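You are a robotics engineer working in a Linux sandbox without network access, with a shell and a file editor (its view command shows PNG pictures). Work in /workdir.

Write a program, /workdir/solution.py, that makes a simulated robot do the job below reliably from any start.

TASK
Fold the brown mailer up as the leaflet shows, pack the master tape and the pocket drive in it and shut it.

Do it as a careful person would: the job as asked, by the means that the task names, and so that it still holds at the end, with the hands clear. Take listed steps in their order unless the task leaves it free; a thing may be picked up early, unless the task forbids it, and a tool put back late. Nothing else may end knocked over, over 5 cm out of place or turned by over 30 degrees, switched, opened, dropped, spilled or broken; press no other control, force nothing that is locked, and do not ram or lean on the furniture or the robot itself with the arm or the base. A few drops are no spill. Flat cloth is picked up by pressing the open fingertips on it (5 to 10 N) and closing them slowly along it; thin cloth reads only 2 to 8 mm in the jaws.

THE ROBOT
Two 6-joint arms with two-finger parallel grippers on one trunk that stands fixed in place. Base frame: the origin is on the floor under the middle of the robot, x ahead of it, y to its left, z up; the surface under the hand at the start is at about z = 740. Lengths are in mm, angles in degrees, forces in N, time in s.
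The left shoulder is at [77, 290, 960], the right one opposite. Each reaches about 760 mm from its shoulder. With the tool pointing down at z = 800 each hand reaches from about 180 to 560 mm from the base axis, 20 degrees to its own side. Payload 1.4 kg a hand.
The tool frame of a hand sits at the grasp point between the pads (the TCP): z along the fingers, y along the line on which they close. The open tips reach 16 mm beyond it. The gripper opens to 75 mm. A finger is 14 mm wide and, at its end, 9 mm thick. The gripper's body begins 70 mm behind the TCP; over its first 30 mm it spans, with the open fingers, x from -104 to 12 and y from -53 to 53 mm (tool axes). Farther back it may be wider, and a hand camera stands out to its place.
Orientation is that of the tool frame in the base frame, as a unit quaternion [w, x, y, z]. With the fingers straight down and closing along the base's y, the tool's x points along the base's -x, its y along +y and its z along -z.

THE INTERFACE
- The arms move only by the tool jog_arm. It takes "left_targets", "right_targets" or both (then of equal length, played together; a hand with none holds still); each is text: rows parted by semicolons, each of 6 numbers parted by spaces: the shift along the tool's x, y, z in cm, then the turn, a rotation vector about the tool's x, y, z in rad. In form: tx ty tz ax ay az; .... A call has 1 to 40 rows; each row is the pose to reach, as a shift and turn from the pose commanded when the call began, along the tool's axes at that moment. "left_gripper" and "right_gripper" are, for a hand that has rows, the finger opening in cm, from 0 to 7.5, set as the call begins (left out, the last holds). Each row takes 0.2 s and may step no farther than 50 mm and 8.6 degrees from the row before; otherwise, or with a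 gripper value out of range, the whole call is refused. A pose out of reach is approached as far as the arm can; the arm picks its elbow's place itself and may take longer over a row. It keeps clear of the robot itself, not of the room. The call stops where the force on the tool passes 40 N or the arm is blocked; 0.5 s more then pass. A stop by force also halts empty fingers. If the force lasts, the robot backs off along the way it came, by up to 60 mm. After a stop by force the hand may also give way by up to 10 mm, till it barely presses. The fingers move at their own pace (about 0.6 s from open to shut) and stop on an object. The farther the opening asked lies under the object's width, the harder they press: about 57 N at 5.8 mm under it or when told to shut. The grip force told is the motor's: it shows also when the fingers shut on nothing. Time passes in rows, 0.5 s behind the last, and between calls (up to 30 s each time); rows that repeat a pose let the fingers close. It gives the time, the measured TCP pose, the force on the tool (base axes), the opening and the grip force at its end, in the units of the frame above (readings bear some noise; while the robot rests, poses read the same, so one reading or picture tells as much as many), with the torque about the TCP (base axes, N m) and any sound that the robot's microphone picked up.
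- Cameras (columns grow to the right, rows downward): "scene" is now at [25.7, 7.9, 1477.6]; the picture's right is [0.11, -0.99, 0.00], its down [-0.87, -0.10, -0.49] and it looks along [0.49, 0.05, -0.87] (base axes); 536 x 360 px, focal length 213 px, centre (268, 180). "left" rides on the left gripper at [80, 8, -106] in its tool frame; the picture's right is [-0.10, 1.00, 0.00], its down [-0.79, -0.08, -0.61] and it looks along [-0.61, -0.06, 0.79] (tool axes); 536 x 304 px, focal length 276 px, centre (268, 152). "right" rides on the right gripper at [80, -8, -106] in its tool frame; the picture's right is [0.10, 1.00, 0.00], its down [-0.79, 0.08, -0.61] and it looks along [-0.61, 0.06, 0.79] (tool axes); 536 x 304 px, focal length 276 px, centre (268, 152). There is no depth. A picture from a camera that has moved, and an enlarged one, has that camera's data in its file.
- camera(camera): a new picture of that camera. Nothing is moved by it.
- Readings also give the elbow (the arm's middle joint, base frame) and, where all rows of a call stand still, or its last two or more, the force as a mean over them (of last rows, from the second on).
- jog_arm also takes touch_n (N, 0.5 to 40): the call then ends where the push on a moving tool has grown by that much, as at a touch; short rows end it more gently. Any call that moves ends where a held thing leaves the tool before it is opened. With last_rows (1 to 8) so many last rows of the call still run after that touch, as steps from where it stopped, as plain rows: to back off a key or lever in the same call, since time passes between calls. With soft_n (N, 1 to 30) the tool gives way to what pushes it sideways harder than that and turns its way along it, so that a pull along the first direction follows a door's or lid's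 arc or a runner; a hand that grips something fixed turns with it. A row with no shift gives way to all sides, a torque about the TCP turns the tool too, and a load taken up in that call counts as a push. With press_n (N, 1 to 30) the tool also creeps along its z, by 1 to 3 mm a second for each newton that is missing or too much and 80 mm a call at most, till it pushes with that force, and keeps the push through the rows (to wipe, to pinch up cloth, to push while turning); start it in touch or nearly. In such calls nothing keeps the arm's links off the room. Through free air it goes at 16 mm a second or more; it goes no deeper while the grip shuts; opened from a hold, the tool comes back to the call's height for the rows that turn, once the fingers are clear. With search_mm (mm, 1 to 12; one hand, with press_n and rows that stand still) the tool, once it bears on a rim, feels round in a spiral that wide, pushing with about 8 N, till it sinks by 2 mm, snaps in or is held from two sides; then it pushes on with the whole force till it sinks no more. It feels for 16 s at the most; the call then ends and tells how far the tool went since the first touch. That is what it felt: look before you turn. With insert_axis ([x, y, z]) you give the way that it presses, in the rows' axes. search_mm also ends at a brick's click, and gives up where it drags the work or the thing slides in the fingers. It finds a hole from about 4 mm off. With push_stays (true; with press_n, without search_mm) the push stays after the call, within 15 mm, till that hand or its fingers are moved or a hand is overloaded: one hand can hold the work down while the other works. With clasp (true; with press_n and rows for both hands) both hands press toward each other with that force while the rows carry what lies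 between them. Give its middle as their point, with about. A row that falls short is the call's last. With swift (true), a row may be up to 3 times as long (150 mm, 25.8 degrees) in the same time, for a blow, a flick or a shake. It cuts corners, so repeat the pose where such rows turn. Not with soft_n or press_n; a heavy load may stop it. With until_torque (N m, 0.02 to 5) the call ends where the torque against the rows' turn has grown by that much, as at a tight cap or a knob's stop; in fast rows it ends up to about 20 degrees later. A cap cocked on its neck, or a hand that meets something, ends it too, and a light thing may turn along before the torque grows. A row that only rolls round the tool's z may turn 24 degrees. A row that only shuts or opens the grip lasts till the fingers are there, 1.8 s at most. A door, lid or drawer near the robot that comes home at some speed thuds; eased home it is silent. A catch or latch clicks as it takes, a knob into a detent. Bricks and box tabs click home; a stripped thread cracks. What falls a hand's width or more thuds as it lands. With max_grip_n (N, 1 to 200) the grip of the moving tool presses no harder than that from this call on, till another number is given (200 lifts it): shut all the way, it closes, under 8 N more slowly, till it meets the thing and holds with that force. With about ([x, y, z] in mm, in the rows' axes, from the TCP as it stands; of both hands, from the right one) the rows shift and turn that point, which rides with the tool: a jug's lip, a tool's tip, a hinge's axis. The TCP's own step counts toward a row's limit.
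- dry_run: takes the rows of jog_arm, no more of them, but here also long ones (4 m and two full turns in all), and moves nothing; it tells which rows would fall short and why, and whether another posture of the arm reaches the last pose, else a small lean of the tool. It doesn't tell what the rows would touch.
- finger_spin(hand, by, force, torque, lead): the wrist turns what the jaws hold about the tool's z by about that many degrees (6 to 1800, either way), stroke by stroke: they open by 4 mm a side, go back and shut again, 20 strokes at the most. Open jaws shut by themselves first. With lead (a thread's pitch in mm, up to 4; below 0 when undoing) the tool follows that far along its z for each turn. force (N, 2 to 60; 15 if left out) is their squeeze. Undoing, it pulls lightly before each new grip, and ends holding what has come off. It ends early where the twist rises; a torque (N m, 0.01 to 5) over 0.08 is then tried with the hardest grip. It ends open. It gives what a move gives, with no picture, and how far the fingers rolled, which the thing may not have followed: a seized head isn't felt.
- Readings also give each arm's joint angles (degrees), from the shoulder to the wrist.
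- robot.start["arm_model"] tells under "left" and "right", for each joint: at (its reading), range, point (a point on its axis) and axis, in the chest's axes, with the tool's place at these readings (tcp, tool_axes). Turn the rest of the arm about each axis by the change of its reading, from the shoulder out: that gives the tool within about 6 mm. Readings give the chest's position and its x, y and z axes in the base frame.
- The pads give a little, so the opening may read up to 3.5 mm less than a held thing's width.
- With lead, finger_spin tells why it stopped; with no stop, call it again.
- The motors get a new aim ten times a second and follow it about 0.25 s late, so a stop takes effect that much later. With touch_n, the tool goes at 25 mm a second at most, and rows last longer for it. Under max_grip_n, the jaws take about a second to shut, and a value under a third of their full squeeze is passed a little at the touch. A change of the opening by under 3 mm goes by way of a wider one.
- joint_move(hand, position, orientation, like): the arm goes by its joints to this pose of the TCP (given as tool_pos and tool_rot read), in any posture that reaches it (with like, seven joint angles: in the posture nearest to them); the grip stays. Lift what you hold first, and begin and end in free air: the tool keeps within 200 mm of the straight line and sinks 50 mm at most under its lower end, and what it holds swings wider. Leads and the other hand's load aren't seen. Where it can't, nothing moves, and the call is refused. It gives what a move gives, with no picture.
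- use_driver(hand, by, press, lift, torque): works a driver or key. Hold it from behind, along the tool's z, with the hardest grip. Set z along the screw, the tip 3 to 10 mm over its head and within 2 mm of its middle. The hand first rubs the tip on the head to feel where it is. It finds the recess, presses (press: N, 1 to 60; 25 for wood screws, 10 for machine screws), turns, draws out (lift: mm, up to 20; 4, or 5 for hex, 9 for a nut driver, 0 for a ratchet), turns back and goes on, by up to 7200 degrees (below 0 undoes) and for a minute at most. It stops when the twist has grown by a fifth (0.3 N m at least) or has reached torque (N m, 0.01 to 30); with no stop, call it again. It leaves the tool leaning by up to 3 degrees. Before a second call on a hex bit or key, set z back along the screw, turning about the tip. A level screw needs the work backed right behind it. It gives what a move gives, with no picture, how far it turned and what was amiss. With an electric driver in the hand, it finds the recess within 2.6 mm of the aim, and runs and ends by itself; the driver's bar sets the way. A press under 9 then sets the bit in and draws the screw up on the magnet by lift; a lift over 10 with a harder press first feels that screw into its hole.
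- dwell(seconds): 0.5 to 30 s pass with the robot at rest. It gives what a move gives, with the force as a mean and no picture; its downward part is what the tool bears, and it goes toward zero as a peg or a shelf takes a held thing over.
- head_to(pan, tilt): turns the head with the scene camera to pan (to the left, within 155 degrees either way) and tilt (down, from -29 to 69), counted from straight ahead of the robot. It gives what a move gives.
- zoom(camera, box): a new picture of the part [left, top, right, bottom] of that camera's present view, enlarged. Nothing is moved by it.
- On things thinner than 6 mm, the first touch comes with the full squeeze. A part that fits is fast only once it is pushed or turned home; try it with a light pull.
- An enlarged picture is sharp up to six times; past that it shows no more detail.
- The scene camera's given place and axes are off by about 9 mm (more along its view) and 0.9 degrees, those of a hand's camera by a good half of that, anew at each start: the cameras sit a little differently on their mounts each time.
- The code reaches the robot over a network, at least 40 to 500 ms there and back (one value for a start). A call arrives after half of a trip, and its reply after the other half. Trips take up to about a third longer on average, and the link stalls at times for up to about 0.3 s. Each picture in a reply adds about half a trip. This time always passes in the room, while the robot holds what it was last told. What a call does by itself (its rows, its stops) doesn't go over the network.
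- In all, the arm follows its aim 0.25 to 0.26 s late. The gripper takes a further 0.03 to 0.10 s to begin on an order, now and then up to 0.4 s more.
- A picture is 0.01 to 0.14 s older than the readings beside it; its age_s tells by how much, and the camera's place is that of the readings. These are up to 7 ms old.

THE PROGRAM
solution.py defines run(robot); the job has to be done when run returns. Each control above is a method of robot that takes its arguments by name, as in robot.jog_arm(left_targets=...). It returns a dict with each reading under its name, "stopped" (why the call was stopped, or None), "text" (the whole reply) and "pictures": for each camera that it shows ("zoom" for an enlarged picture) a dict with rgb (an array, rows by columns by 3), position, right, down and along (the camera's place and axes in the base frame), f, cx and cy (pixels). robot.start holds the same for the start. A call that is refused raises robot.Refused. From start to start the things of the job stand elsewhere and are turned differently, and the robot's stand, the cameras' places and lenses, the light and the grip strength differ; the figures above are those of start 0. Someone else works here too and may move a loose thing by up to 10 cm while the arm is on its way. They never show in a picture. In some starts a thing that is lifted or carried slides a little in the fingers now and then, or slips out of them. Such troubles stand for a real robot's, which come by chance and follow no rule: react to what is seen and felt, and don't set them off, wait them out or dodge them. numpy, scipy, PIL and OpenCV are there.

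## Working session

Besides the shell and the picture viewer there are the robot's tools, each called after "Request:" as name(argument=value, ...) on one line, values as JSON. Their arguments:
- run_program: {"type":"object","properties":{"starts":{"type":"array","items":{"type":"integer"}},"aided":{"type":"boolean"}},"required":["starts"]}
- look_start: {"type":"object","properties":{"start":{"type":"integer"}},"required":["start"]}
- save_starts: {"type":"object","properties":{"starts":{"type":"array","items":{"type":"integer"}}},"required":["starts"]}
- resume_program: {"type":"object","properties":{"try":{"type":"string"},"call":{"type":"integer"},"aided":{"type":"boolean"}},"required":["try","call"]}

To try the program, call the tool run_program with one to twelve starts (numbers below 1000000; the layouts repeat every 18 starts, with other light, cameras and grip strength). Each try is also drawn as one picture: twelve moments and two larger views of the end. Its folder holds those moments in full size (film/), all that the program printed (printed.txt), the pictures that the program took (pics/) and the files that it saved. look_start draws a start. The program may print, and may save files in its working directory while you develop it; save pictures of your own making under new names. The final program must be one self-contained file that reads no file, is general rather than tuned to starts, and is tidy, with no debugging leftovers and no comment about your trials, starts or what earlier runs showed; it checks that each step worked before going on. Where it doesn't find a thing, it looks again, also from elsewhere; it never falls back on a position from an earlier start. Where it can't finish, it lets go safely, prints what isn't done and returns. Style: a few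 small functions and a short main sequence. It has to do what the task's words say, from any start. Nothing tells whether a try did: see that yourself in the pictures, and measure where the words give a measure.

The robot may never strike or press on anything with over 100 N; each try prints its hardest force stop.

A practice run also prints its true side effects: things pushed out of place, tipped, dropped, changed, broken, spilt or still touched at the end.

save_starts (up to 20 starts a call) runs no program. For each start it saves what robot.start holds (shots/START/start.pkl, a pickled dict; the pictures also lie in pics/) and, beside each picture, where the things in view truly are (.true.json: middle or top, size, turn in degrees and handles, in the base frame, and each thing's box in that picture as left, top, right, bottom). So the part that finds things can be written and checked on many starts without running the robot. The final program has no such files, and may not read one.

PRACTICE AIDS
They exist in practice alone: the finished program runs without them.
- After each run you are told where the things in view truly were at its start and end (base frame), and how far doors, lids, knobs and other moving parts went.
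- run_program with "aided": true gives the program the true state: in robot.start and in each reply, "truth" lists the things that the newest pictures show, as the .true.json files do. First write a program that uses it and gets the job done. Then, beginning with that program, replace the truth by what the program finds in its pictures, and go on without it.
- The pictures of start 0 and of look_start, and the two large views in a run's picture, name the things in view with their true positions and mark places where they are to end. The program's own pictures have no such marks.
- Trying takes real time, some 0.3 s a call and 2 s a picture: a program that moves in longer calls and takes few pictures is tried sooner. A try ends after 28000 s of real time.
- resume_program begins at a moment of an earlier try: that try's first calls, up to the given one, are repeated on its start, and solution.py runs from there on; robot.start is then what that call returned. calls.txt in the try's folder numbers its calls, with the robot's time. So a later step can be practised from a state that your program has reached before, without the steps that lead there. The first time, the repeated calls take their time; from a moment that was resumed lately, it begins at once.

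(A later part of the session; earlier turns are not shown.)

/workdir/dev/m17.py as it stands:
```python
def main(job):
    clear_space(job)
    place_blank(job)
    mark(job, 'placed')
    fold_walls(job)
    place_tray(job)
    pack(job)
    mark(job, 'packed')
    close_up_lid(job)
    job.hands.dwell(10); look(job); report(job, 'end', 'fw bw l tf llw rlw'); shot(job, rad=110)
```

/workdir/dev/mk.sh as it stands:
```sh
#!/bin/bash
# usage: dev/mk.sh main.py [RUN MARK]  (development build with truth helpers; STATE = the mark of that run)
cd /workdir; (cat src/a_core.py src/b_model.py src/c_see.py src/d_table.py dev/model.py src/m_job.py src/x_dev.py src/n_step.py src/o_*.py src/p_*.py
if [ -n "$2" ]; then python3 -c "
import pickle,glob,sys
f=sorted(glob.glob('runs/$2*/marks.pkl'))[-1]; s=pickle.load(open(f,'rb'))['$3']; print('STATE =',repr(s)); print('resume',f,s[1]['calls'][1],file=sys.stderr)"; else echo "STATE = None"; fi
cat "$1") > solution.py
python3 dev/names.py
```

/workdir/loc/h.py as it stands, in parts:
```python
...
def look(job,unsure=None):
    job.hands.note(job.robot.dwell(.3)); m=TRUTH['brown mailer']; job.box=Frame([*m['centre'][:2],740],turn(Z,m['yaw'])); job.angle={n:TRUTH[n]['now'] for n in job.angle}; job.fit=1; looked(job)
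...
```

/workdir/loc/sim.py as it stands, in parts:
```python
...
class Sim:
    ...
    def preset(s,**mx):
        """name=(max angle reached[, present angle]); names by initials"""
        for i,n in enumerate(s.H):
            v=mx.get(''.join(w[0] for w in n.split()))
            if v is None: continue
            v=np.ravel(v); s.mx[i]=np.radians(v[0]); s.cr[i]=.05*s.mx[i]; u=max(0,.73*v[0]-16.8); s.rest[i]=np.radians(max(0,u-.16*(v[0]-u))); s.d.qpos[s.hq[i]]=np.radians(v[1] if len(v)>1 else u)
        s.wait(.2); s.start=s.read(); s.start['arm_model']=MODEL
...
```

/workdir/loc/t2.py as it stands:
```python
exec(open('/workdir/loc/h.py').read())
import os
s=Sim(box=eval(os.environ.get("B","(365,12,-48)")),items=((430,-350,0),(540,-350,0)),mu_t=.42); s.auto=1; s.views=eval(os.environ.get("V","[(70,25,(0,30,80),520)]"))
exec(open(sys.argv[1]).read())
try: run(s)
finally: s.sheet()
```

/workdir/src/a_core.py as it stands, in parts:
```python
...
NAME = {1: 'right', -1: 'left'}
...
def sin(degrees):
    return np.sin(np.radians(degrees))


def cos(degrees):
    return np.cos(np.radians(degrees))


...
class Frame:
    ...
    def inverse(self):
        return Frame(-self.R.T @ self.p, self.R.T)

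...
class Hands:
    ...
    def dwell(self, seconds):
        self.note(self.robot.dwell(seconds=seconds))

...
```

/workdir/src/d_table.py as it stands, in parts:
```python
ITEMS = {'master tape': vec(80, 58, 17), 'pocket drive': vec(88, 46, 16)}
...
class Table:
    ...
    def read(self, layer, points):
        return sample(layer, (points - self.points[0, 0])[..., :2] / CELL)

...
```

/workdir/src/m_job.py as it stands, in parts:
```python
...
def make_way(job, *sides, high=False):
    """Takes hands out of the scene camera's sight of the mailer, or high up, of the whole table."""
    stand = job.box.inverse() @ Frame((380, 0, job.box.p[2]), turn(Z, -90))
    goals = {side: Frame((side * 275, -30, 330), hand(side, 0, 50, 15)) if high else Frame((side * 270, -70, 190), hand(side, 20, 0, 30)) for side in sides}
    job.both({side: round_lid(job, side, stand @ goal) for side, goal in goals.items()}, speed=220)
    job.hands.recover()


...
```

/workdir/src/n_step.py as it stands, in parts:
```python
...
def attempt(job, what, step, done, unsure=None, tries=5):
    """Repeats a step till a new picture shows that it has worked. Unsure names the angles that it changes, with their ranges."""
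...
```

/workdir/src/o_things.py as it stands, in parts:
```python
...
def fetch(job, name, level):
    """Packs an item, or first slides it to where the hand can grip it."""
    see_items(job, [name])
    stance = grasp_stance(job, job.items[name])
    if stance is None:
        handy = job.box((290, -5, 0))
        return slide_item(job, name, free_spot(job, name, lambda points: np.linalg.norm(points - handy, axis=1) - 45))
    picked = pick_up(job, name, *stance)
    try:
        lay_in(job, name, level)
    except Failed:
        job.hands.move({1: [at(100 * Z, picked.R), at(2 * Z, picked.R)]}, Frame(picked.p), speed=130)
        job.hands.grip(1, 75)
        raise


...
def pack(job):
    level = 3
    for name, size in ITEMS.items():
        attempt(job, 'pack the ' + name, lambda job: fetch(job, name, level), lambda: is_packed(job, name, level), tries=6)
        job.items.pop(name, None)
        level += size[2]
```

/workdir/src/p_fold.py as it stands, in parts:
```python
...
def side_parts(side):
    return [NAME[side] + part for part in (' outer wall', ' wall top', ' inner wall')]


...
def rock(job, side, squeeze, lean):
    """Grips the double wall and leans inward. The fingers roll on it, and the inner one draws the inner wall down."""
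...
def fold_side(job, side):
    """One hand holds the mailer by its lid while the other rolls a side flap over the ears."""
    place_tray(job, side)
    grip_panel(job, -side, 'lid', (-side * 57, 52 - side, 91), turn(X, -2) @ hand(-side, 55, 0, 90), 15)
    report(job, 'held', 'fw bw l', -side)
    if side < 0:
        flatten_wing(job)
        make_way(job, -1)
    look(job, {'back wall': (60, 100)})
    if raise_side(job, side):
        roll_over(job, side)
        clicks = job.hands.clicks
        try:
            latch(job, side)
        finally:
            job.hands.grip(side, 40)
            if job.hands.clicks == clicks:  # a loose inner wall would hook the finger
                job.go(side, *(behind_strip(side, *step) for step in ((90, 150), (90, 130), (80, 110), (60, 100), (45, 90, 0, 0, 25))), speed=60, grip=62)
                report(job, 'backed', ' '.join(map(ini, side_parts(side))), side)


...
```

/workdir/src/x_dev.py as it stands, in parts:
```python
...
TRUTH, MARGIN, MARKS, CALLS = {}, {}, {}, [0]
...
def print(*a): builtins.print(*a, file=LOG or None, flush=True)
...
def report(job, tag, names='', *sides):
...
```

```bash
cd /workdir; cat loc/h.py; cat > loc/a10.py <<'EOF'
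def main(job):
    job.robot.preset(row=45,rwt=25,riw=20,low=45,lwt=25,liw=20,fw=(146,86),llw=int(os.environ.get('W',8))); job.angle.update({n: TRUTH[n]['now'] for n in job.angle if n in TRUTH}); look(job)
    for side in NAME:
        parts = side_parts(side)
        attempt(job, 'fold the %s wall' % NAME[side], lambda job: fold_side(job, side), lambda: sum(job.angle[part] for part in parts) > 245,
                {'back wall': (56, 100), **dict.fromkeys(parts[:2], (2, 90))}, 1)
EOF
time M=ears T=0 python3 loc/t2.py loc/a10.py 2>&1 | sed -E 's/ +/ /g' | cut -c1-260 | head -60
```

```text
import sys,time,glob,pickle,os; sys.path.insert(0,'/workdir/loc')
import sim as SM
from sim import Sim
def _rd(s,stopped=None,_o=Sim.read):
    r=_o(s,stopped); r['chest position']=[0,0,960]; r['chest axes']=[[1,0,0],[0,1,0],[0,0,1]]; return r
Sim.read=_rd
MODEL=SM.MODEL; STATE=None
for f in ['a_core','b_model','c_see','d_table','m_job','x_dev','n_step']+[p[13:-3] for p in sorted(glob.glob('/workdir/src/[op]_*.py'))]: exec(compile(open(f'/workdir/src/{f}.py').read(),f,'exec'))
FLEX=0.
def look(job,unsure=None):
    job.hands.note(job.robot.dwell(.3)); m=TRUTH['brown mailer']; job.box=Frame([*m['centre'][:2],740],turn(Z,m['yaw'])); job.angle={n:TRUTH[n]['now'] for n in job.angle}; job.fit=1; looked(job)
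Job.hand_picture=lambda job,side: None
def resume(s,name):
    st,A=pickle.load(open(f'/workdir/loc/{name}.pkl','rb')); s.restore(st); return resumed(s,A)
def fresh(s):
    job=Job(s); look(job); return job
class FakeTable(Table):
    def __init__(self, front=float(os.environ.get('FRONT', 200))):
        self.points = vec(450, 0, 740) + np.insert(np.mgrid[-700:701:CELL, -700:701:CELL], 2, 0, axis=0).T
        x, y = self.points[..., 0], self.points[..., 1]
        self.edge = np.float32(np.minimum(x - front, np.minimum(y + 470, 450 - y))); self.taken = (x > front + 450) & (np.abs(y) < 130) | (y < -515)
_jinit = Job.__init__
def _j(self, robot):
    _jinit(self, robot); self.table = FakeTable()
    if 'T' in os.environ: vars(self.table).update(pickle.load(open('/workdir/runs/048_start%s/table.pkl' % os.environ['T'], 'rb')))
Job.__init__ = _j
def _true_item(job, name):
    job.hands.note(job.robot.dwell(.1)); t = TRUTH[name]; return Frame(vec(*t['centre']) - ITEMS[name] * Z / 2, turn(Z, t['yaw']))
def see_items(job, names):
    make_way(job, 1, high=True); make_way(job, 1)
    for name in names: job.items[name] = _true_item(job, name)
def find_item(picture, name, near, reach, labelled=True):
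    item = _true_item(JOB[0], name); return (.8 if np.linalg.norm((item.p - near)[:2]) < reach * 1.2 else .2), item
JOB = [None]
def _j2(self, robot): _j(self, robot); JOB[0] = self
Job.__init__ = _j2
Job.close_up = lambda job, *a: None
look #6 fit 1.00 box [380. 22. 740.] -90.0 err [0. 0.] 0.0 tilt 0 fw=86(86) bw=69(69) rfe=100(100) rbe=78(78) row=15(15) lfe=100(100) lbe=78(78) low=15(15)
held #11 t=16 box [378 20 742] -90/0 fw=85 bw=85 l=3 L [-58.4 55.2 89.6] F [ -0.1 -0.3 -14.7] op 2.9 LIMIT {'left': (2, [2, 44, 50, 88, 34, -70])} NEAR L.body|llw:5 L.body|tf:11 L.f|l L.f|llw L.f|tf
look #12 fit 1.00 box [377.8 20.4 740. ] -89.8 err [0. 0.] 0.0 tilt 0 fw=85(85) bw=85(85) rfe=99(99) rbe=78(78) row=12(12) lfe=99(99) lbe=78(78) low=12(12)
roll 63 23 #14 t=22 box [378 24 742] -90/0 row=48 rwt=29.4 riw=20 fw=85 bw=84 l=5 llw=0 R [157.7 -15.1 95.2] F [-2.4 1.6 -2.6] op 61.9 NEAR L.body|llw:3 L.body|tf:9 L.f|l L.f|llw L.f|tf R.f|riw
roll 90 71 #15 t=24 box [378 24 742] -90/0 row=90 rwt=49.2 riw=20 fw=85 bw=84 l=5 llw=0 R [ 73.5 -12.9 76.3] F [-0.5 1.9 -5.1] op 62.0 NEAR L.body|llw:3 L.body|tf:9 L.f|l L.f|llw L.f|tf R.f|riw
roll 90 152 #16 t=25 box [378 24 742] -89/0 row=90 rwt=93.2 riw=61 fw=85 bw=84 l=4 llw=-0 R [ 86.5 -13.4 31.3] F [ 2.6 1.4 -4.9] op 62.1 NEAR L.body|llw:3 L.body|tf:9 L.f|l L.f|llw L.f|tf R.camera|plate:25 R.f|riw
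deep #18 t=27 box [379 23 742] -89/0 row=88 rwt=88.2 riw=59 fw=85 bw=84 R [ 71. -11.4 27.4] F [ 1.2 1.5 -1.9] op 46.1 NEAR L.body|llw:3 L.body|tf:9 L.f|l L.f|llw L.f|tf R.f|riw
 TEXT#19 sound: click
shut #19 t=28 box [379 23 742] -89/0 row=90 rwt=90.5 riw=90 fw=85 bw=84 R [ 77.7 -11. 26.6] F [-0.2 1.2 -2.4] op 9.2 NEAR L.body|llw:3 L.body|tf:8 L.f|l L.f|llw L.f|tf R.f|rfe R.f|riw R.f|row R.f|rwt
look #28 fit 1.00 box [379.8 23.7 740. ] -88.5 err [0. 0.] 0.0 tilt 0 fw=85(85) bw=84(84) rfe=90(90) rbe=90(90) row=90(90) rwt=90(90.1) riw=90(90) lfe=99(99) lbe=78(78) low=12(12)
held #33 t=49 box [382 25 742] -88/0 fw=84 bw=85 l=3 R [56.9 59.9 96.5] F [ 0.3 -0.4 -14.7] op 2.9 GUARD 16 Rcam/body NEAR L.body|llw:3 L.body|tf:8 L.f|l L.f|llw L.f|tf R.body|rlw:7 R.camera|plate:14 R.f|l R.f|rlw R.f|tf
flatten #35 t=53 box [385 26 742] -90/1 llw=-5 l=6 bw=84 L [-103.9 63.3 124.1] F [ 0.1 2.3 -1.3] op -0.0 NEAR L.f|llw R.body|rlw:7 R.body|tf:12 R.f|l R.f|rlw R.f|tf
flat #36 t=54 box [384 24 742] -89/0 llw=-1 l=4 bw=84 L [-147.8 8.1 139.8] F [-0.4 -0.7 1.3] op -0.0 NEAR L.f|llw R.body|rlw:7 R.body|tf:12 R.f|l R.f|rlw R.f|tf
look #38 fit 1.00 box [382.9 23.5 740. ] -89.0 err [0. 0.] 0.0 tilt 0 fw=84(84) bw=84(84) l=4(4) rfe=90(90) rbe=90(90) row=90(90) rwt=90(89.9) riw=90(90) lfe=98(98) lbe=77(77) low=11(11)
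roll 63 23 #40 t=63 box [380 22 742] -89/0 low=49 lwt=27.8 liw=20 fw=84 bw=84 l=4 llw=-0 L [-158.4 -14.4 95. ] F [ 2.3 1.4 -2.6] op 61.9 NEAR L.f|liw R.body|rlw:4 R.body|tf:8 R.f|l R.f|rlw R.f|tf
roll 90 71 #41 t=65 box [380 22 742] -89/0 low=90 lwt=49.6 liw=19 fw=84 bw=84 l=4 llw=-0 L [-76.1 -11.6 76.2] F [ 1.5 2.4 -6.2] op 62.0 NEAR L.f|liw R.body|rlw:4 R.body|tf:8 R.f|l R.f|rlw R.f|tf
roll 90 152 #42 t=66 box [380 22 742] -89/0 low=89 lwt=91.9 liw=62 fw=84 bw=84 l=4 llw=-0 L [-87.7 -12.6 31.2] F [-2.4 1.2 -5. ] op 62.1 NEAR L.f|liw R.body|rlw:4 R.body|tf:8 R.f|l R.f|rlw R.f|tf
deep #44 t=68 box [381 22 742] -90/0 low=88 lwt=84.3 liw=60 fw=84 bw=84 L [-69.7 -9.2 28.5] F [-1.5 1.2 -1.8] op 46.1 NEAR L.f|liw R.body|rlw:4 R.body|tf:8 R.f|l R.f|rlw R.f|tf
 TEXT#45 sound: click
shut #45 t=70 box [381 21 742] -90/0 low=90 lwt=90.3 liw=90 fw=84 bw=84 L [-78.2 -8.7 27.7] F [ 0.4 1. -2.7] op 9.2 NEAR L.f|lfe L.f|liw L.f|low L.f|lwt R.body|rlw:4 R.body|tf:7 R.f|l R.f|rlw R.f|tf
look #52 fit 1.00 box [379.8 20.6 740. ] -89.9 err [0. 0.] 0.0 tilt 0 fw=84(84) bw=84(84) rfe=90(90) rbe=90(90) row=90(90) rwt=90(89.9) riw=90(90) lfe=90(90) lbe=90(90) low=90(90) lwt=90(89.9) liw=90(90)
DONE
real	0m55.951s
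user	0m53.411s
sys	0m0.281s
```

```bash
cd /workdir; sed -i 's/(-side \* 57, 52 - side, 91)/(-side * 57, 51, 91)/' src/p_fold.py; cat > loc/a11.py <<'EOF'
_latch = latch
def latch(job, side):
    _latch(job, side); job.hands.clicks_save = job.hands.clicks
    rock(job, side, 20, 15); report(job, 'after', '', side)
exec(open('/workdir/loc/a10.py').read())
EOF
time M=ears T=0 python3 loc/t2.py loc/a11.py 2>&1 | sed -E 's/ +/ /g' | grep -E '^(rock|after|held|GAVE|FAIL|Trace|.*Error)' | cut -c1-260 | head -60
```

```text
held #11 t=16 box [378 20 742] -90/0 fw=85 bw=85 l=3 L [-58.4 55.2 89.6] F [ -0.1 -0.3 -14.7] op 2.9 LIMIT {'left': (2, [2, 44, 50, 88, 34, -70])} NEAR L.body|llw:5 L.body|tf:11 L.f|l L.f|llw L.f|tf
rock 20 0 #23 t=34 box [378 24 742] -89/0 row=89 rwt=90.4 riw=90 R [ 77.4 -11.3 25.4] F [ 0.2 -0.2 -11.5] op 9.4 g 20.0 lean 0.1 GUARD 19 Rcam/body NEAR L.body|llw:3 L.body|tf:8 L.f|l L.f|llw L.f|tf R.f|rfe R.f|riw R.f|row R.f|rwt
rock 20 5 #24 t=35 box [378 24 742] -89/0 row=90 rwt=90.5 riw=90 R [ 77.6 -11.5 24.9] F [ 2. -0.1 -10.9] op 10.4 g 20.0 lean -3.3 GUARD 19 Rcam/body NEAR L.body|llw:3 L.body|tf:8 L.f|l L.f|llw L.f|tf R.f|rfe R.f|riw R.f|row R.f|rwt
rock 20 10 #25 t=36 box [378 24 742] -89/0 row=90 rwt=90.5 riw=90 R [ 79. -11.7 24.3] F [ 3.1 0. -10.7] op 13.9 g 20.0 lean -8.2 GUARD 20 Rcam/body NEAR L.body|llw:3 L.body|tf:8 L.f|l L.f|llw L.f|tf R.f|rfe R.f|riw R.f|row R.f|rwt
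rock 20 15 #26 t=37 box [378 24 742] -89/0 row=90 rwt=90.6 riw=90 R [ 80.5 -11.9 23.8] F [ 4.1 0. -10.5] op 17.9 g 20.0 lean -13.4 GUARD 21 Rcam/body NEAR L.body|llw:2 L.body|tf:8 L.f|l L.f|llw L.f|tf R.f|rfe R.f|riw R.f|row R.f|rwt
after #29 t=40 box [378 24 742] -89/0 R [ 76.2 -12.4 24.7] F [-0.3 -0. 0.3] op 16.0 NEAR L.body|llw:2 L.body|tf:6 L.f|l L.f|llw L.f|tf R.camera|plate:25 R.f|rfe R.f|riw R.f|row R.f|rwt
held #43 t=61 box [382 25 742] -89/0 fw=85 bw=86 l=3 R [57.7 59.5 96.5] F [ 0.3 -0.4 -14.7] op 2.9 GUARD 14 Rcam/body NEAR L.body|llw:2 L.body|tf:6 L.f|l L.f|llw L.f|tf R.body|rlw:8 R.camera|plate:13 R.f|l R.f|rlw R.f|tf
rock 20 0 #59 t=87 box [377 19 742] -90/0 low=90 lwt=90.2 liw=90 L [-76.5 -10.4 25.8] F [ -0.3 -0.4 -11.3] op 9.4 g 20.0 lean -0.3 GUARD 19 Lcam/body NEAR L.f|lfe L.f|liw L.f|low L.f|lwt R.body|rlw:0 R.body|tf:3 R.f|l R.f|rlw R.f|tf
rock 20 5 #60 t=88 box [377 19 742] -90/0 low=90 lwt=90.5 liw=90 L [-76.8 -10.7 25.2] F [ -2. -0.2 -10.7] op 10.3 g 20.0 lean 3.1 GUARD 20 Lcam/body NEAR L.f|lfe L.f|liw L.f|low L.f|lwt R.body|rlw:0 R.body|tf:3 R.f|l R.f|rlw R.f|tf
rock 20 10 #61 t=89 box [377 19 742] -90/0 low=90 lwt=90.4 liw=90 L [-78.2 -10.9 24.6] F [ -3.2 -0.2 -10.4] op 13.7 g 20.0 lean 8.1 GUARD 21 Lcam/body NEAR L.f|lfe L.f|liw L.f|low L.f|lwt R.body|rlw:-0 R.body|tf:2 R.f|l R.f|rlw R.f|tf
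rock 20 15 #62 t=90 box [377 19 742] -90/0 low=90 lwt=90.5 liw=90 L [-79.7 -11.1 24.1] F [ -4.1 -0.2 -10.2] op 17.6 g 20.0 lean 13.3 GUARD 22 Lcam/body NEAR L.f|lfe L.f|liw L.f|low L.f|lwt R.body|rlw:-0 R.body|tf:2 R.f|l R.f|rlw R.f|tf
after #65 t=94 box [377 18 743] -90/1 L [-75.5 -11.2 25.2] F [ 0.3 -0.1 0.4] op 16.0 HITS right body|tuck flap 2, right body|right lid wing 6 NEAR L.f|lfe L.f|liw L.f|low L.f|lwt R.body|rlw:-1 R.body|tf:-1 R.f|l R.f|rlw R.f|tf
real	1m22.561s
user	1m18.176s
sys	0m0.280s
```

```bash
cd /workdir; cat > loc/a12.py <<'EOF'
def main(job):
    job.angle.update({n: TRUTH[n]['now'] for n in job.angle if n in TRUTH}); look(job)
    s = job.robot
    print([(n, TRUTH[n]['centre'], TRUTH[n]['yaw']) for n in ITEMS])
    pack(job)
EOF
grep -n "items\|def \|tape" loc/sim.py | head -60
```

```text
6:def S(v,k=1e-3): return ' '.join('%.6g'%(x*k) for x in np.ravel(v))
7:def mir(P,sx=1,sy=1): return [(x*sx,y*sy) for x,y in P]
8:def rect(x0,x1,y0,y1): return [(x0,y0),(x1,y0),(x1,y1),(x0,y1)]
25:def boxv(x0,x1,y0,y1,z0,z1): return np.array([(x,y,z) for x in(x0,x1) for y in(y0,y1) for z in(z0,z1)],float)
26:def cylv(a,b,r,n=10):
29:def finger(s,tt=8.):
32:def handv(side):
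38:    def __init__(s,box=(340,0,-90),seed=0,err=0.,mu_t=.5,mu_c=.4,mu_f=1.,items=((330,-300,0),(440,-300,0)),tt=8.,tab=1.5,kscale=1.):
40:        def G(name,V,cls,rgb,extra=''):
42:        def panel(n):
49:        for h,k in s.kin.items():
61:        its=''.join(f'<body name="{n}" pos="{S([p[0],p[1],740.1+d[2]/2])}" euler="0 0 {np.radians(p[2])}"><freejoint name="{n}"/>'+G(n,boxv(*np.ravel([(-a/2,a/2) for a in d])),'item',c,f'mass="{m}"')+'</body>' for (n,d,c,m),p in zip((('master tape',(80,58,17),(.9,.3,.3),.05),('pocket drive',(88,46,16),(.2,.3,.9),.07)),items))
66:<asset>{"".join(f'<mesh name="{n}" vertex="{S(V)}"/>' for n,V in s.meshes.items())}</asset>
74:        for h,k in s.kin.items():
80:    def creases(s):
87:    def tabs(s):
95:    def wait(s,t):
104:    def contacts(s,minF=.15,skip=True):
111:        return {k:round(v,1) for k,v in out.items() if v>minF}
112:    def note_hits(s):
113:        for (a,b),v in s.contacts(.3).items():
115:    def watch(s):
117:        for name,V in s.meshes.items():
123:        P={k:np.float32(np.concatenate(v))@DIRS.T for k,v in W.items()}; hs=[k for k in P if k[1:2]=='.']; cs=[k for k in P if k not in hs]
131:    def opening(s,h): return float(s.d.joint(h+' f1').qpos[0]+s.d.joint(h+' f-1').qpos[0])*1000
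132:    def true_tool(s,h): return s.kin[h].fk(s.d.qpos[s.aq[h]])
133:    def box(s): b=s.d.body('floor'); return b.xpos*1000,b.xmat.reshape(3,3).copy()
134:    def angles(s): return dict(zip(s.H,np.degrees(s.d.qpos[s.hq])))
135:    def truth(s):
137:        for n,b in(('brown mailer','floor'),('master tape',)*2,('pocket drive',)*2):
139:        return T+[dict(name='brown mailer '+n,now=round(float(a),1)) for n,a in s.angles().items()]
140:    def F(s,h):
143:    def read(s,stopped=None):
145:        for h,k in s.kin.items():
149:    def jog_arm(s,**a):
162:                for h,v in rows.items():
174:    def dwell(s,seconds):
178:    def joint_move(s,hand,position,orientation,like=None):
183:    def camera(s,camera): r=s.read(); r['pictures'][camera]=None; return r
184:    def zoom(s,camera,box): r=s.read(); r['pictures']['zoom']=None; return r
185:    def save(s):
188:    def restore(s,st):
191:    def preset(s,**mx):
198:    def render(s,az,el,at=(0,0,50),span=380,W=400,Hh=300):
203:        for name,V in s.meshes.items():
207:                s.faces[name]=[(np.array(e[:3]),np.array(list(ix))) for e,ix in F.items()]
222:    def snap(s,tag=''):
224:    def sheet(s,cols=4,path=None):
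```

```bash
cd /workdir; cat > loc/a12.py <<'EOF'
def main(job):
    s = job.robot
    for n, (x, y, yaw) in zip(ITEMS, eval(os.environ['I'])):
        j = s.d.joint(n); j.qpos[:] = [x / 1000, y / 1000, (740.1 + ITEMS[n][2] / 2) / 1000, cos(yaw / 2), 0, 0, sin(yaw / 2)]; j.qvel[:] = 0
    job.hands.dwell(.5); job.angle.update({n: TRUTH[n]['now'] for n in job.angle if n in TRUTH}); look(job)
    make_way(job, *NAME)
    pack(job)
    print([(n, job.box.inverse()(TRUTH[n]['centre'])) for n in ITEMS])
EOF
g() { echo "== $1"; I="$1" M=tray python3 loc/t2.py loc/a12.py 2>&1 | grep -v '^look\|^saw' | sed -E 's/ +/ /g; s/ (R|L) \[[^]]*\] F \[[^]]*\] op -?[0-9.]+//g; s/ [LR]\.f\|[a-z]+//g; s/ NEAR$//' | cut -c1-240; }
(g "((560,-235,30),(400,-370,-3))" > /tmp/o1 &  g "((440,-200,75),(300,-380,135))" > /tmp/o2; wait); cat /tmp/o1 /tmp/o2
```

```text
== ((560,-235,30),(400,-370,-3))
gripped #68 t=95 box [382 18 742] -90/0 NEAR tape
lowered #70 t=103 box [382 18 742] -90/0 l=1 fw=84 NEAR tape
gripped #84 t=121 box [382 18 742] -90/0 NEAR tape drive
lowered #86 t=129 box [382 18 742] -90/0 l=1 fw=84 NEAR drive
[('master tape', array([-2.4, 0.5, 11.6])), ('pocket drive', array([-0.8, -0.1, 28.1]))]
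DONE
== ((440,-200,75),(300,-380,135))
slid master tape #67 t=97 box [382 18 742] -90/0 NEAR tape
slid master tape #77 t=114 box [382 18 742] -90/0 NEAR tape
slid master tape #87 t=131 box [382 18 742] -90/0 NEAR tape
slid master tape #97 t=147 box [382 18 742] -90/0 NEAR tape
slid master tape #107 t=164 box [382 18 742] -90/0 NEAR tape
slid master tape #117 t=181 box [382 18 742] -90/0 NEAR tape
GAVE UP Failed could not pack the master tape
```

```bash
cd /workdir; sed -i 's/handy = job.box((290, -5, 0))/handy = job.box((315, -10, 0))/' src/o_things.py
cat > /tmp/g.sh <<'EOF'
g() { echo "== $1"; I="$1" M=tray python3 loc/t2.py loc/a12.py 2>&1 | grep -v '^look\|^saw' | sed -E 's/ +/ /g; s/ (R|L) \[[^]]*\] F \[[^]]*\] op -?[0-9.]+//g; s/ [LR]\.f\|[a-z]+//g; s/ NEAR$//' | cut -c1-240; }
EOF
. /tmp/g.sh; (g "((440,-200,75),(300,-380,135))" > /tmp/o1 &  g "((600,-170,100),(250,-250,50))" > /tmp/o2; wait); cat /tmp/o1 /tmp/o2
```

```text
== ((440,-200,75),(300,-380,135))
slid master tape #67 t=97 box [382 18 742] -90/0 NEAR tape
slid master tape #77 t=114 box [382 18 742] -90/0 NEAR tape
gripped #88 t=129 box [382 18 742] -90/0 NEAR tape
lowered #90 t=135 box [382 18 742] -90/0 l=1 fw=84 NEAR tape
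gripped #104 t=154 box [382 18 742] -90/0 NEAR tape drive
lowered #106 t=164 box [382 18 742] -90/0 l=0 fw=84 NEAR drive
[('master tape', array([-3.5, 0.3, 11.5])), ('pocket drive', array([-1.3, -1.1, 28. ]))]
DONE
== ((600,-170,100),(250,-250,50))
slid master tape #67 t=97 box [382 18 742] -90/0 NEAR tape
slid master tape #77 t=114 box [382 18 742] -90/0 NEAR tape
gripped #88 t=129 box [382 18 742] -90/0 NEAR tape
lowered #90 t=135 box [382 18 742] -90/0 l=1 fw=84 NEAR tape
slid pocket drive #103 t=155 box [382 18 742] -90/0 NEAR tape drive
gripped #114 t=169 box [382 18 742] -90/0 NEAR drive
lowered #116 t=176 box [382 18 742] -90/0 l=0 fw=84 NEAR drive
[('master tape', array([-4.2, 0.4, 11.5])), ('pocket drive', array([-0.8, -0.3, 28.1]))]
DONE
```

```bash
cd /workdir; sed -i "s/lambda: is_packed(job, name, level), tries=6/lambda: is_packed(job, name, level), tries=8/" src/o_things.py; dev/mk.sh dev/m17.py
```

```text
undefined: none
```

Request:
run_program(starts=[2,4,5,6,7,9,10,11,13,14,17,3], aided=true)

```text
start 2: the program ran to its end; ended at 835 s after 383 calls; force stops 0; side effects: none; picture: runs/050_start2/film.png
truly, at the start (base frame, mm): brown mailer middle [425.0, 170.0, 742.0], turned -146.0 degrees; master tape middle [354.0, -300.0, 748.0], turned 8.0 degrees; brown mailer inside top [427.0, 167.0, 743.0], turned -146.0 degrees; pocket drive middle [643.0, -224.0, 748.0], turned -132.0 degrees; brown mailer right outer wall middle [330.0, 107.0, 742.0], turned to -0.0 degrees (shut 90.0, open 0.0); brown mailer right wall top middle [302.0, 88.0, 742.0], turned to -0.0 degrees (shut 90.0, open 0.0); brown mailer right front ear middle [295.0, 180.0, 742.0], turned to -0.0 degrees (shut 90.0, open 0.0); brown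 mailer right inner wall middle [274.0, 70.0, 742.0], turned to -0.0 degrees (shut 90.0, open 0.0); brown mailer right back ear middle [384.0, 47.0, 742.0], turned to -0.0 degrees (shut 90.0, open 0.0); brown mailer front wall middle [379.0, 238.0, 742.0], turned to -0.0 degrees (shut 90.0, open 0.0); brown mailer right lid wing middle [437.0, -17.0, 742.0], turned to -0.0 degrees (shut 90.0, open 0.0); brown mailer back wall middle [470.0, 102.0, 742.0], turned to -0.1 degrees (shut 90.0, open 0.0); brown mailer lid middle [515.0, 35.0, 742.0], turned to -0.0 degrees (shut 90.0, open 0.0); brown mailer left front ear middle [465.0, 294.0, 742.0], turned to -0.0 degrees (shut 90.0, open 0.0); brown mailer left outer wall middle [519.0, 234.0, 742.0], turned to -0.0 degrees (shut 90.0, open 0.0); brown mailer tuck flap middle [558.0, -28.0, 742.0], turned to 0.0 degrees (shut 90.0, open 0.0)
truly, at the end (base frame, mm): brown mailer middle [389.0, 8.0, 741.0], turned -93.0 degrees; brown mailer inside top [393.0, 7.0, 743.0], turned -93.0 degrees; brown mailer left wall top middle [393.0, 88.0, 803.0], turned to 77.5 degrees (shut 90.0, open 0.0); brown mailer left front ear middle [364.0, 89.0, 771.0], turned to 89.5 degrees (shut 90.0, open 0.0); brown mailer right wall top middle [384.0, -72.0, 803.0], turned to 79.3 degrees (shut 90.0, open 0.0); brown mailer left outer wall middle [393.0, 91.0, 772.0], turned to 89.7 degrees (shut 90.0, open 0.0); brown mailer left inner wall middle [393.0, 84.0, 774.0], turned to 101.7 degrees (shut 90.0, open 0.0); brown mailer left lid wing middle [394.0, 75.0, 778.0], turned to 100.8 degrees (shut 90.0, open 0.0); brown mailer right front ear middle [355.0, -71.0, 771.0], turned to 89.5 degrees (shut 90.0, open 0.0); brown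 mailer left back ear middle [422.0, 86.0, 770.0], turned to 89.5 degrees (shut 90.0, open 0.0); brown mailer right outer wall middle [384.0, -76.0, 772.0], turned to 89.6 degrees (shut 90.0, open 0.0); brown mailer right inner wall middle [384.0, -69.0, 774.0], turned to 99.9 degrees (shut 90.0, open 0.0); green synth lead middle [378.0, 462.0, 743.0]; brown mailer right lid wing middle [386.0, -61.0, 778.0], turned to 97.9 degrees (shut 90.0, open 0.0); brown mailer right back ear middle [412.0, -74.0, 770.0], turned to 89.5 degrees (shut 90.0, open 0.0); green plug middle [473.0, 441.0, 746.0], turned -90.0 degrees
truly, parts that move: brown mailer right outer wall turns from 90 (shut) to 0 (open) degrees: -0 at the start, -0.1 to 90.4 on the way, 89.6 at the end; brown mailer right wall top turns from 90 (shut) to 0 (open) degrees: -0 at the start, -0.5 to 95 on the way, 79.3 at the end; brown mailer right front ear turns from 90 (shut) to 0 (open) degrees: -0 at the start, -19.3 to 170 on the way, 89.5 at the end; brown mailer right inner wall turns from 90 (shut) to 0 (open) degrees: -0 at the start, -0.2 to 111.8 on the way, 99.9 at the end; brown mailer right back ear turns from 90 (shut) to 0 (open) degrees: -0 at the start, -1.2 to 139.3 on the way, 89.5 at the end; brown mailer front wall turns from 90 (shut) to 0 (open) degrees: -0 at the start, -0 to 145.2 on the way, 89.2 at the end; brown mailer right lid wing turns from 90 (shut) to 0 (open) degrees: -0 at the start, -0.6 to 172 on the way, 97.9 at the end; brown mailer back wall turns from 90 (shut) to 0 (open) degrees: -0.1 at the start, -0.1 to 91.3 on the way, 91.2 at the end

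start 4: the program ran to its end; ended at 1071 s after 442 calls; force stops 0; side effects: none; picture: runs/050_start4/film.png
truly, at the start (base frame, mm): brown mailer middle [279.0, 92.0, 741.0], turned -73.0 degrees; master tape middle [237.0, -158.0, 748.0], turned -5.0 degrees; brown mailer inside top [283.0, 93.0, 743.0], turned -73.0 degrees; pocket drive middle [297.0, -307.0, 748.0], turned -138.0 degrees; brown mailer front wall middle [201.0, 68.0, 741.0], turned to 0.0 degrees (shut 90.0, open 0.0); brown mailer right outer wall middle [312.0, -18.0, 741.0], turned to -0.0 degrees (shut 90.0, open 0.0); brown mailer right front ear middle [232.0, -30.0, 741.0], turned to -0.0 degrees (shut 90.0, open 0.0); brown mailer right inner wall middle [331.0, -82.0, 741.0], turned to -0.0 degrees (shut 90.0, open 0.0); brown mailer back wall middle [358.0, 115.0, 741.0], turned to -0.0 degrees (shut 90.0, open 0.0); brown mailer right wall top middle [322.0, -50.0, 741.0], turned to -0.0 degrees (shut 90.0, open 0.0); brown mailer right back ear middle [386.0, 16.0, 741.0], turned to 0.0 degrees (shut 90.0, open 0.0); brown mailer left front ear middle [173.0, 167.0, 741.0], turned to -0.0 degrees (shut 90.0, open 0.0); brown mailer left outer wall middle [247.0, 201.0, 741.0], turned to -0.0 degrees (shut 90.0, open 0.0); brown mailer left back ear middle [327.0, 213.0, 741.0], turned to 0.0 degrees (shut 90.0, open 0.0); brown mailer left wall top middle [237.0, 233.0, 741.0], turned to -0.0 degrees (shut 90.0, open 0.0); brown mailer lid middle [435.0, 138.0, 741.0], turned to -0.0 degrees (shut 90.0, open 0.0)
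truly, at the end (base frame, mm): brown mailer middle [403.0, 3.0, 741.0], turned -115.0 degrees; brown mailer inside top [407.0, 1.0, 743.0], turned -115.0 degrees; brown mailer right wall top middle [369.0, -70.0, 803.0], turned to 78.5 degrees (shut 90.0, open 0.0); brown mailer tuck flap middle [354.0, 26.0, 850.0], turned to 60.7 degrees (shut 90.0, open 0.0); brown mailer right lid wing middle [371.0, -58.0, 814.0], turned to 98.5 degrees (shut 90.0, open 0.0); brown mailer left lid wing middle [429.0, 66.0, 814.0], turned to 98.3 degrees (shut 90.0, open 0.0); brown mailer left wall top middle [437.0, 75.0, 803.0], turned to 78.9 degrees (shut 90.0, open 0.0); brown mailer left front ear middle [412.0, 87.0, 770.0], turned to 89.5 degrees (shut 90.0, open 0.0); green plug middle [373.0, 441.0, 746.0], turned -90.0 degrees; brown mailer right outer wall middle [368.0, -73.0, 772.0], turned to 89.7 degrees (shut 90.0, open 0.0); brown mailer right back ear middle [395.0, -82.0, 770.0], turned to 89.5 degrees (shut 90.0, open 0.0); brown mailer right inner wall middle [371.0, -66.0, 774.0], turned to 100.7 degrees (shut 90.0, open 0.0); green synth lead middle [278.0, 462.0, 743.0]; brown mailer left outer wall middle [439.0, 78.0, 772.0], turned to 89.7 degrees (shut 90.0, open 0.0); brown mailer left inner wall middle [436.0, 72.0, 774.0], turned to 100.3 degrees (shut 90.0, open 0.0); green plug middle [373.0, 483.0, 746.0], turned -90.0 degrees
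truly, parts that move: brown mailer front wall turns from 90 (shut) to 0 (open) degrees: 0 at the start, 0 to 144.1 on the way, 91.3 at the end; brown mailer right outer wall turns from 90 (shut) to 0 (open) degrees: -0 at the start, -0 to 90.6 on the way, 89.7 at the end; brown mailer right front ear turns from 90 (shut) to 0 (open) degrees: -0 at the start, -16.7 to 162.3 on the way, 89.5 at the end; brown mailer right inner wall turns from 90 (shut) to 0 (open) degrees: -0 at the start, -0.1 to 112.2 on the way, 100.7 at the end; brown mailer back wall turns from 90 (shut) to 0 (open) degrees: -0 at the start, -0 to 91.4 on the way, 91.3 at the end; brown mailer right wall top turns from 90 (shut) to 0 (open) degrees: -0 at the start, -0.3 to 91.3 on the way, 78.5 at the end; brown mailer right back ear turns from 90 (shut) to 0 (open) degrees: 0 at the start, -0.3 to 147.7 on the way, 89.5 at the end; brown mailer left front ear turns from 90 (shut) to 0 (open) degrees: -0 at the start, -16.7 to 169 on the way, 89.5 at the end

start 5: the program ran to its end; ended at 1043 s after 400 calls; force stops 1, the hardest at 40 N; side effects: none; picture: runs/050_start5/film.png
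truly, at the start (base frame, mm): brown mailer middle [426.0, 34.0, 741.0], turned -124.0 degrees; master tape middle [277.0, -155.0, 750.0], turned 156.0 degrees; brown mailer inside top [429.0, 31.0, 743.0], turned -124.0 degrees; pocket drive middle [412.0, -221.0, 748.0], turned 120.0 degrees; brown mailer right inner wall middle [324.0, -115.0, 741.0], turned to -0.0 degrees (shut 90.0, open 0.0); brown mailer right wall top middle [343.0, -88.0, 742.0], turned to -0.0 degrees (shut 90.0, open 0.0); brown mailer right back ear middle [435.0, -96.0, 741.0], turned to 0.0 degrees (shut 90.0, open 0.0); green synth lead middle [328.0, 512.0, 743.0]; brown mailer right lid wing middle [507.0, -136.0, 741.0], turned to 0.0 degrees (shut 90.0, open 0.0); brown mailer right outer wall middle [362.0, -60.0, 742.0], turned to 0.0 degrees (shut 90.0, open 0.0); green plug middle [423.0, 491.0, 746.0], turned -90.0 degrees; green plug middle [423.0, 533.0, 746.0], turned -90.0 degrees; red synth lead middle [328.0, 601.0, 743.0]; brown mailer right front ear middle [302.0, -5.0, 741.0], turned to -0.0 degrees (shut 90.0, open 0.0); red plug middle [423.0, 580.0, 746.0], turned -90.0 degrees; brown mailer back wall middle [494.0, -13.0, 741.0], turned to -0.0 degrees (shut 90.0, open 0.0)
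truly, at the end (base frame, mm): brown mailer middle [387.0, 22.0, 741.0], turned -96.0 degrees; brown mailer inside top [391.0, 21.0, 743.0], turned -96.0 degrees; brown mailer left wall top middle [396.0, 101.0, 803.0], turned to 78.4 degrees (shut 90.0, open 0.0); brown mailer left front ear middle [367.0, 104.0, 771.0], turned to 89.5 degrees (shut 90.0, open 0.0); brown mailer left outer wall middle [396.0, 105.0, 772.0], turned to 89.7 degrees (shut 90.0, open 0.0); brown mailer left inner wall middle [395.0, 98.0, 774.0], turned to 100.8 degrees (shut 90.0, open 0.0); brown mailer left lid wing middle [396.0, 89.0, 778.0], turned to 100.3 degrees (shut 90.0, open 0.0); brown mailer right wall top middle [379.0, -58.0, 803.0], turned to 80.3 degrees (shut 90.0, open 0.0); brown mailer left back ear middle [424.0, 98.0, 770.0], turned to 89.5 degrees (shut 90.0, open 0.0); brown mailer right outer wall middle [379.0, -61.0, 772.0], turned to 89.6 degrees (shut 90.0, open 0.0); brown mailer right front ear middle [350.0, -55.0, 771.0], turned to 89.5 degrees (shut 90.0, open 0.0); brown mailer right inner wall middle [379.0, -54.0, 774.0], turned to 99.0 degrees (shut 90.0, open 0.0); brown mailer right lid wing middle [382.0, -47.0, 778.0], turned to 97.7 degrees (shut 90.0, open 0.0); brown mailer right back ear middle [407.0, -61.0, 770.0], turned to 89.5 degrees (shut 90.0, open 0.0); brown mailer lid middle [388.0, 22.0, 800.0], turned to 91.5 degrees (shut 90.0, open 0.0); brown mailer front wall middle [336.0, 27.0, 772.0], turned to 89.3 degrees (shut 90.0, open 0.0)
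truly, parts that move: brown mailer right inner wall turns from 90 (shut) to 0 (open) degrees: -0 at the start, -0.1 to 110.4 on the way, 99 at the end; brown mailer right wall top turns from 90 (shut) to 0 (open) degrees: -0 at the start, -0.3 to 97.5 on the way, 80.3 at the end; brown mailer right back ear turns from 90 (shut) to 0 (open) degrees: 0 at the start, -0.6 to 148 on the way, 89.5 at the end; brown mailer right lid wing turns from 90 (shut) to 0 (open) degrees: 0 at the start, -1 to 167.5 on the way, 97.7 at the end; brown mailer right outer wall turns from 90 (shut) to 0 (open) degrees: 0 at the start, 0 to 90.4 on the way, 89.6 at the end; brown mailer right front ear turns from 90 (shut) to 0 (open) degrees: -0 at the start, -19.3 to 170.2 on the way, 89.5 at the end; brown mailer back wall turns from 90 (shut) to 0 (open) degrees: -0 at the start, -0 to 91.3 on the way, 91.2 at the end; brown mailer left front ear turns from 90 (shut) to 0 (open) degrees: -0 at the start, -19.3 to 169.3 on the way, 89.5 at the end

start 6: the program ran to its end; ended at 630 s after 265 calls; force stops 0; side effects: none; picture: runs/050_start6/film.png
truly, at the start (base frame, mm): brown mailer middle [357.0, 153.0, 741.0], turned -126.0 degrees; master tape middle [305.0, -124.0, 748.0], turned -37.0 degrees; brown mailer inside top [360.0, 150.0, 743.0], turned -126.0 degrees; pocket drive middle [491.0, -264.0, 748.0], turned -94.0 degrees; brown mailer right outer wall middle [289.0, 61.0, 741.0], turned to -0.0 degrees (shut 90.0, open 0.0); brown mailer right front ear middle [231.0, 118.0, 741.0], turned to -0.0 degrees (shut 90.0, open 0.0); brown mailer front wall middle [291.0, 201.0, 741.0], turned to 0.0 degrees (shut 90.0, open 0.0);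 brown mailer right wall top middle [269.0, 34.0, 741.0], turned to -0.0 degrees (shut 90.0, open 0.0); brown mailer right back ear middle [361.0, 22.0, 741.0], turned to 0.0 degrees (shut 90.0, open 0.0); brown mailer back wall middle [423.0, 104.0, 741.0], turned to -0.0 degrees (shut 90.0, open 0.0); brown mailer right inner wall middle [250.0, 7.0, 741.0], turned to -0.0 degrees (shut 90.0, open 0.0); brown mailer right lid wing middle [432.0, -20.0, 741.0], turned to 0.0 degrees (shut 90.0, open 0.0); brown mailer left outer wall middle [425.0, 245.0, 741.0], turned to -0.0 degrees (shut 90.0, open 0.0); brown mailer left front ear middle [353.0, 283.0, 741.0], turned to -0.0 degrees (shut 90.0, open 0.0); brown mailer lid middle [488.0, 56.0, 741.0], turned to -0.0 degrees (shut 90.0, open 0.0); brown mailer left back ear middle [483.0, 187.0, 741.0], turned to 0.0 degrees (shut 90.0, open 0.0)
truly, at the end (base frame, mm): brown mailer middle [304.0, 49.0, 741.0], turned -101.0 degrees; master tape middle [305.0, -355.0, 748.0], turned -38.0 degrees; brown mailer inside top [308.0, 48.0, 743.0], turned -101.0 degrees; pocket drive middle [491.0, -264.0, 748.0], turned -94.0 degrees; brown mailer left lid wing middle [394.0, 127.0, 841.0], turned to 3.6 degrees (shut 90.0, open 0.0); brown mailer left inner wall middle [340.0, 226.0, 742.0], turned to -0.1 degrees (shut 90.0, open 0.0); brown mailer left wall top middle [333.0, 194.0, 742.0], turned to 0.2 degrees (shut 90.0, open 0.0); brown mailer left front ear middle [288.0, 131.0, 773.0], turned to 96.4 degrees (shut 90.0, open 0.0); brown mailer left back ear middle [369.0, 122.0, 778.0], turned to 76.7 degrees (shut 90.0, open 0.0); brown mailer left outer wall middle [327.0, 160.0, 742.0], turned to 0.3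 degrees (shut 90.0, open 0.0); brown mailer tuck flap middle [362.0, 37.0, 916.0], turned to -0.8 degrees (shut 90.0, open 0.0); brown mailer right lid wing middle [359.0, -59.0, 841.0], turned to 0.0 degrees (shut 90.0, open 0.0); brown mailer right inner wall middle [268.0, -129.0, 743.0], turned to 0.1 degrees (shut 90.0, open 0.0); brown mailer lid middle [377.0, 34.0, 841.0], turned to 45.6 degrees (shut 90.0, open 0.0); brown mailer right wall top middle [275.0, -96.0, 742.0], turned to -0.1 degrees (shut 90.0, open 0.0); brown mailer front wall middle [251.0, 59.0, 772.0], turned to 84.6 degrees (shut 90.0, open 0.0)
truly, parts that move: brown mailer right outer wall turns from 90 (shut) to 0 (open) degrees: -0 at the start, -0.1 to 0.6 on the way, 0.3 at the end; brown mailer right front ear turns from 90 (shut) to 0 (open) degrees: -0 at the start, -17.9 to 170 on the way, 96.4 at the end; brown mailer front wall turns from 90 (shut) to 0 (open) degrees: 0 at the start, 0 to 144.6 on the way, 84.6 at the end; brown mailer right wall top turns from 90 (shut) to 0 (open) degrees: -0 at the start, -0.1 to 0.7 on the way, -0.1 at the end; brown mailer right back ear turns from 90 (shut) to 0 (open) degrees: 0 at the start, 0 to 139.5 on the way, 78.4 at the end; brown mailer back wall turns from 90 (shut) to 0 (open) degrees: -0 at the start, -0 to 65.5 on the way, 56.6 at the end; brown mailer right inner wall turns from 90 (shut) to 0 (open) degrees: -0 at the start, -0 to 0.1 on the way, 0.1 at the end; brown mailer right lid wing turns from 90 (shut) to 0 (open) degrees: 0 at the start, 0 to 0 on the way, 0 at the end

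start 7: the program ran to its end; ended at 906 s after 404 calls; force stops 0; side effects: none; picture: runs/050_start7/film.png
truly, at the start (base frame, mm): brown mailer middle [436.0, 99.0, 742.0], turned 4.0 degrees; master tape middle [427.0, -185.0, 748.0], turned 63.0 degrees; brown mailer inside top [436.0, 103.0, 743.0], turned 4.0 degrees; pocket drive middle [292.0, -99.0, 748.0], turned -133.0 degrees; green synth lead middle [328.0, 462.0, 743.0]; red synth lead middle [328.0, 551.0, 743.0]; brown mailer left front ear middle [340.0, 11.0, 742.0], turned to -0.0 degrees (shut 90.0, open 0.0); green plug middle [423.0, 483.0, 746.0], turned -90.0 degrees; green plug middle [423.0, 441.0, 746.0], turned -90.0 degrees; red plug middle [423.0, 530.0, 746.0], turned -90.0 degrees; red plug middle [423.0, 572.0, 746.0], turned -90.0 degrees; brown mailer tuck flap middle [418.0, 337.0, 741.0], turned to 0.0 degrees (shut 90.0, open 0.0); brown mailer front wall middle [442.0, 18.0, 742.0], turned to -0.0 degrees (shut 90.0, open 0.0); white plug middle [424.0, 619.0, 746.0], turned -90.0 degrees; brown mailer left wall top middle [289.0, 88.0, 742.0], turned to -0.0 degrees (shut 90.0, open 0.0); brown mailer left lid wing middle [330.0, 254.0, 742.0], turned to -0.0 degrees (shut 90.0, open 0.0)
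truly, at the end (base frame, mm): brown mailer middle [388.0, 11.0, 741.0], turned -99.0 degrees; brown mailer inside top [392.0, 10.0, 743.0], turned -99.0 degrees; brown mailer left wall top middle [400.0, 90.0, 803.0], turned to 76.0 degrees (shut 90.0, open 0.0); brown mailer left front ear middle [372.0, 94.0, 771.0], turned to 89.5 degrees (shut 90.0, open 0.0); brown mailer right wall top middle [376.0, -69.0, 803.0], turned to 79.7 degrees (shut 90.0, open 0.0); brown mailer left outer wall middle [401.0, 93.0, 772.0], turned to 89.7 degrees (shut 90.0, open 0.0); brown mailer left inner wall middle [400.0, 86.0, 774.0], turned to 103.1 degrees (shut 90.0, open 0.0); brown mailer left lid wing middle [400.0, 78.0, 778.0], turned to 98.7 degrees (shut 90.0, open 0.0); brown mailer right outer wall middle [376.0, -72.0, 772.0], turned to 89.6 degrees (shut 90.0, open 0.0); brown mailer left back ear middle [428.0, 86.0, 770.0], turned to 89.5 degrees (shut 90.0, open 0.0); brown mailer right front ear middle [347.0, -64.0, 771.0], turned to 89.5 degrees (shut 90.0, open 0.0); green synth lead middle [328.0, 462.0, 743.0]; brown mailer right inner wall middle [377.0, -65.0, 774.0], turned to 99.5 degrees (shut 90.0, open 0.0); brown mailer right lid wing middle [379.0, -57.0, 778.0], turned to 99.7 degrees (shut 90.0, open 0.0); brown mailer right back ear middle [404.0, -73.0, 770.0], turned to 89.5 degrees (shut 90.0, open 0.0); green plug middle [423.0, 441.0, 746.0], turned -90.0 degrees
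truly, parts that move: brown mailer left front ear turns from 90 (shut) to 0 (open) degrees: -0 at the start, -17.3 to 169.1 on the way, 89.5 at the end; brown mailer tuck flap turns from 90 (shut) to 0 (open) degrees: 0 at the start, -4.8 to 126.3 on the way, 88.1 at the end; brown mailer front wall turns from 90 (shut) to 0 (open) degrees: -0 at the start, -0.1 to 144.4 on the way, 89.3 at the end; brown mailer left wall top turns from 90 (shut) to 0 (open) degrees: -0 at the start, -0 to 86.6 on the way, 76 at the end; brown mailer left lid wing turns from 90 (shut) to 0 (open) degrees: -0 at the start, -23.7 to 172 on the way, 98.7 at the end; brown mailer lid turns from 90 (shut) to 0 (open) degrees: 0 at the start, -4.3 to 91.5 on the way, 91.5 at the end; brown mailer left back ear turns from 90 (shut) to 0 (open) degrees: -0 at the start, -0.6 to 132 on the way, 89.5 at the end; brown mailer back wall turns from 90 (shut) to 0 (open) degrees: -0 at the start, -0 to 91.3 on the way, 91.1 at the end

start 9: the program ran to its end; ended at 838 s after 362 calls; force stops 0; side effects: none; picture: runs/050_start9/film.png
truly, at the start (base frame, mm): brown mailer middle [417.0, 43.0, 742.0], turned -104.0 degrees; master tape middle [460.0, -287.0, 748.0], turned -110.0 degrees; brown mailer inside top [421.0, 42.0, 743.0], turned -104.0 degrees; pocket drive middle [560.0, -127.0, 750.0], turned 159.0 degrees; brown mailer right inner wall middle [373.0, -133.0, 742.0], turned to -0.0 degrees (shut 90.0, open 0.0); brown mailer right wall top middle [381.0, -101.0, 742.0], turned to -0.0 degrees (shut 90.0, open 0.0); green synth lead middle [378.0, 512.0, 743.0]; brown mailer right outer wall middle [389.0, -68.0, 742.0], turned to -0.0 degrees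 (shut 90.0, open 0.0); brown mailer right front ear middle [314.0, -37.0, 742.0], turned to -0.0 degrees (shut 90.0, open 0.0); brown mailer right back ear middle [470.0, -76.0, 742.0], turned to -0.0 degrees (shut 90.0, open 0.0); red synth lead middle [378.0, 601.0, 743.0]; green plug middle [473.0, 491.0, 746.0], turned -90.0 degrees; green plug middle [473.0, 533.0, 746.0], turned -90.0 degrees; red plug middle [473.0, 580.0, 746.0], turned -90.0 degrees; brown mailer right lid wing middle [552.0, -89.0, 741.0], turned to -0.0 degrees (shut 90.0, open 0.0); red plug middle [473.0, 622.0, 746.0], turned -90.0 degrees
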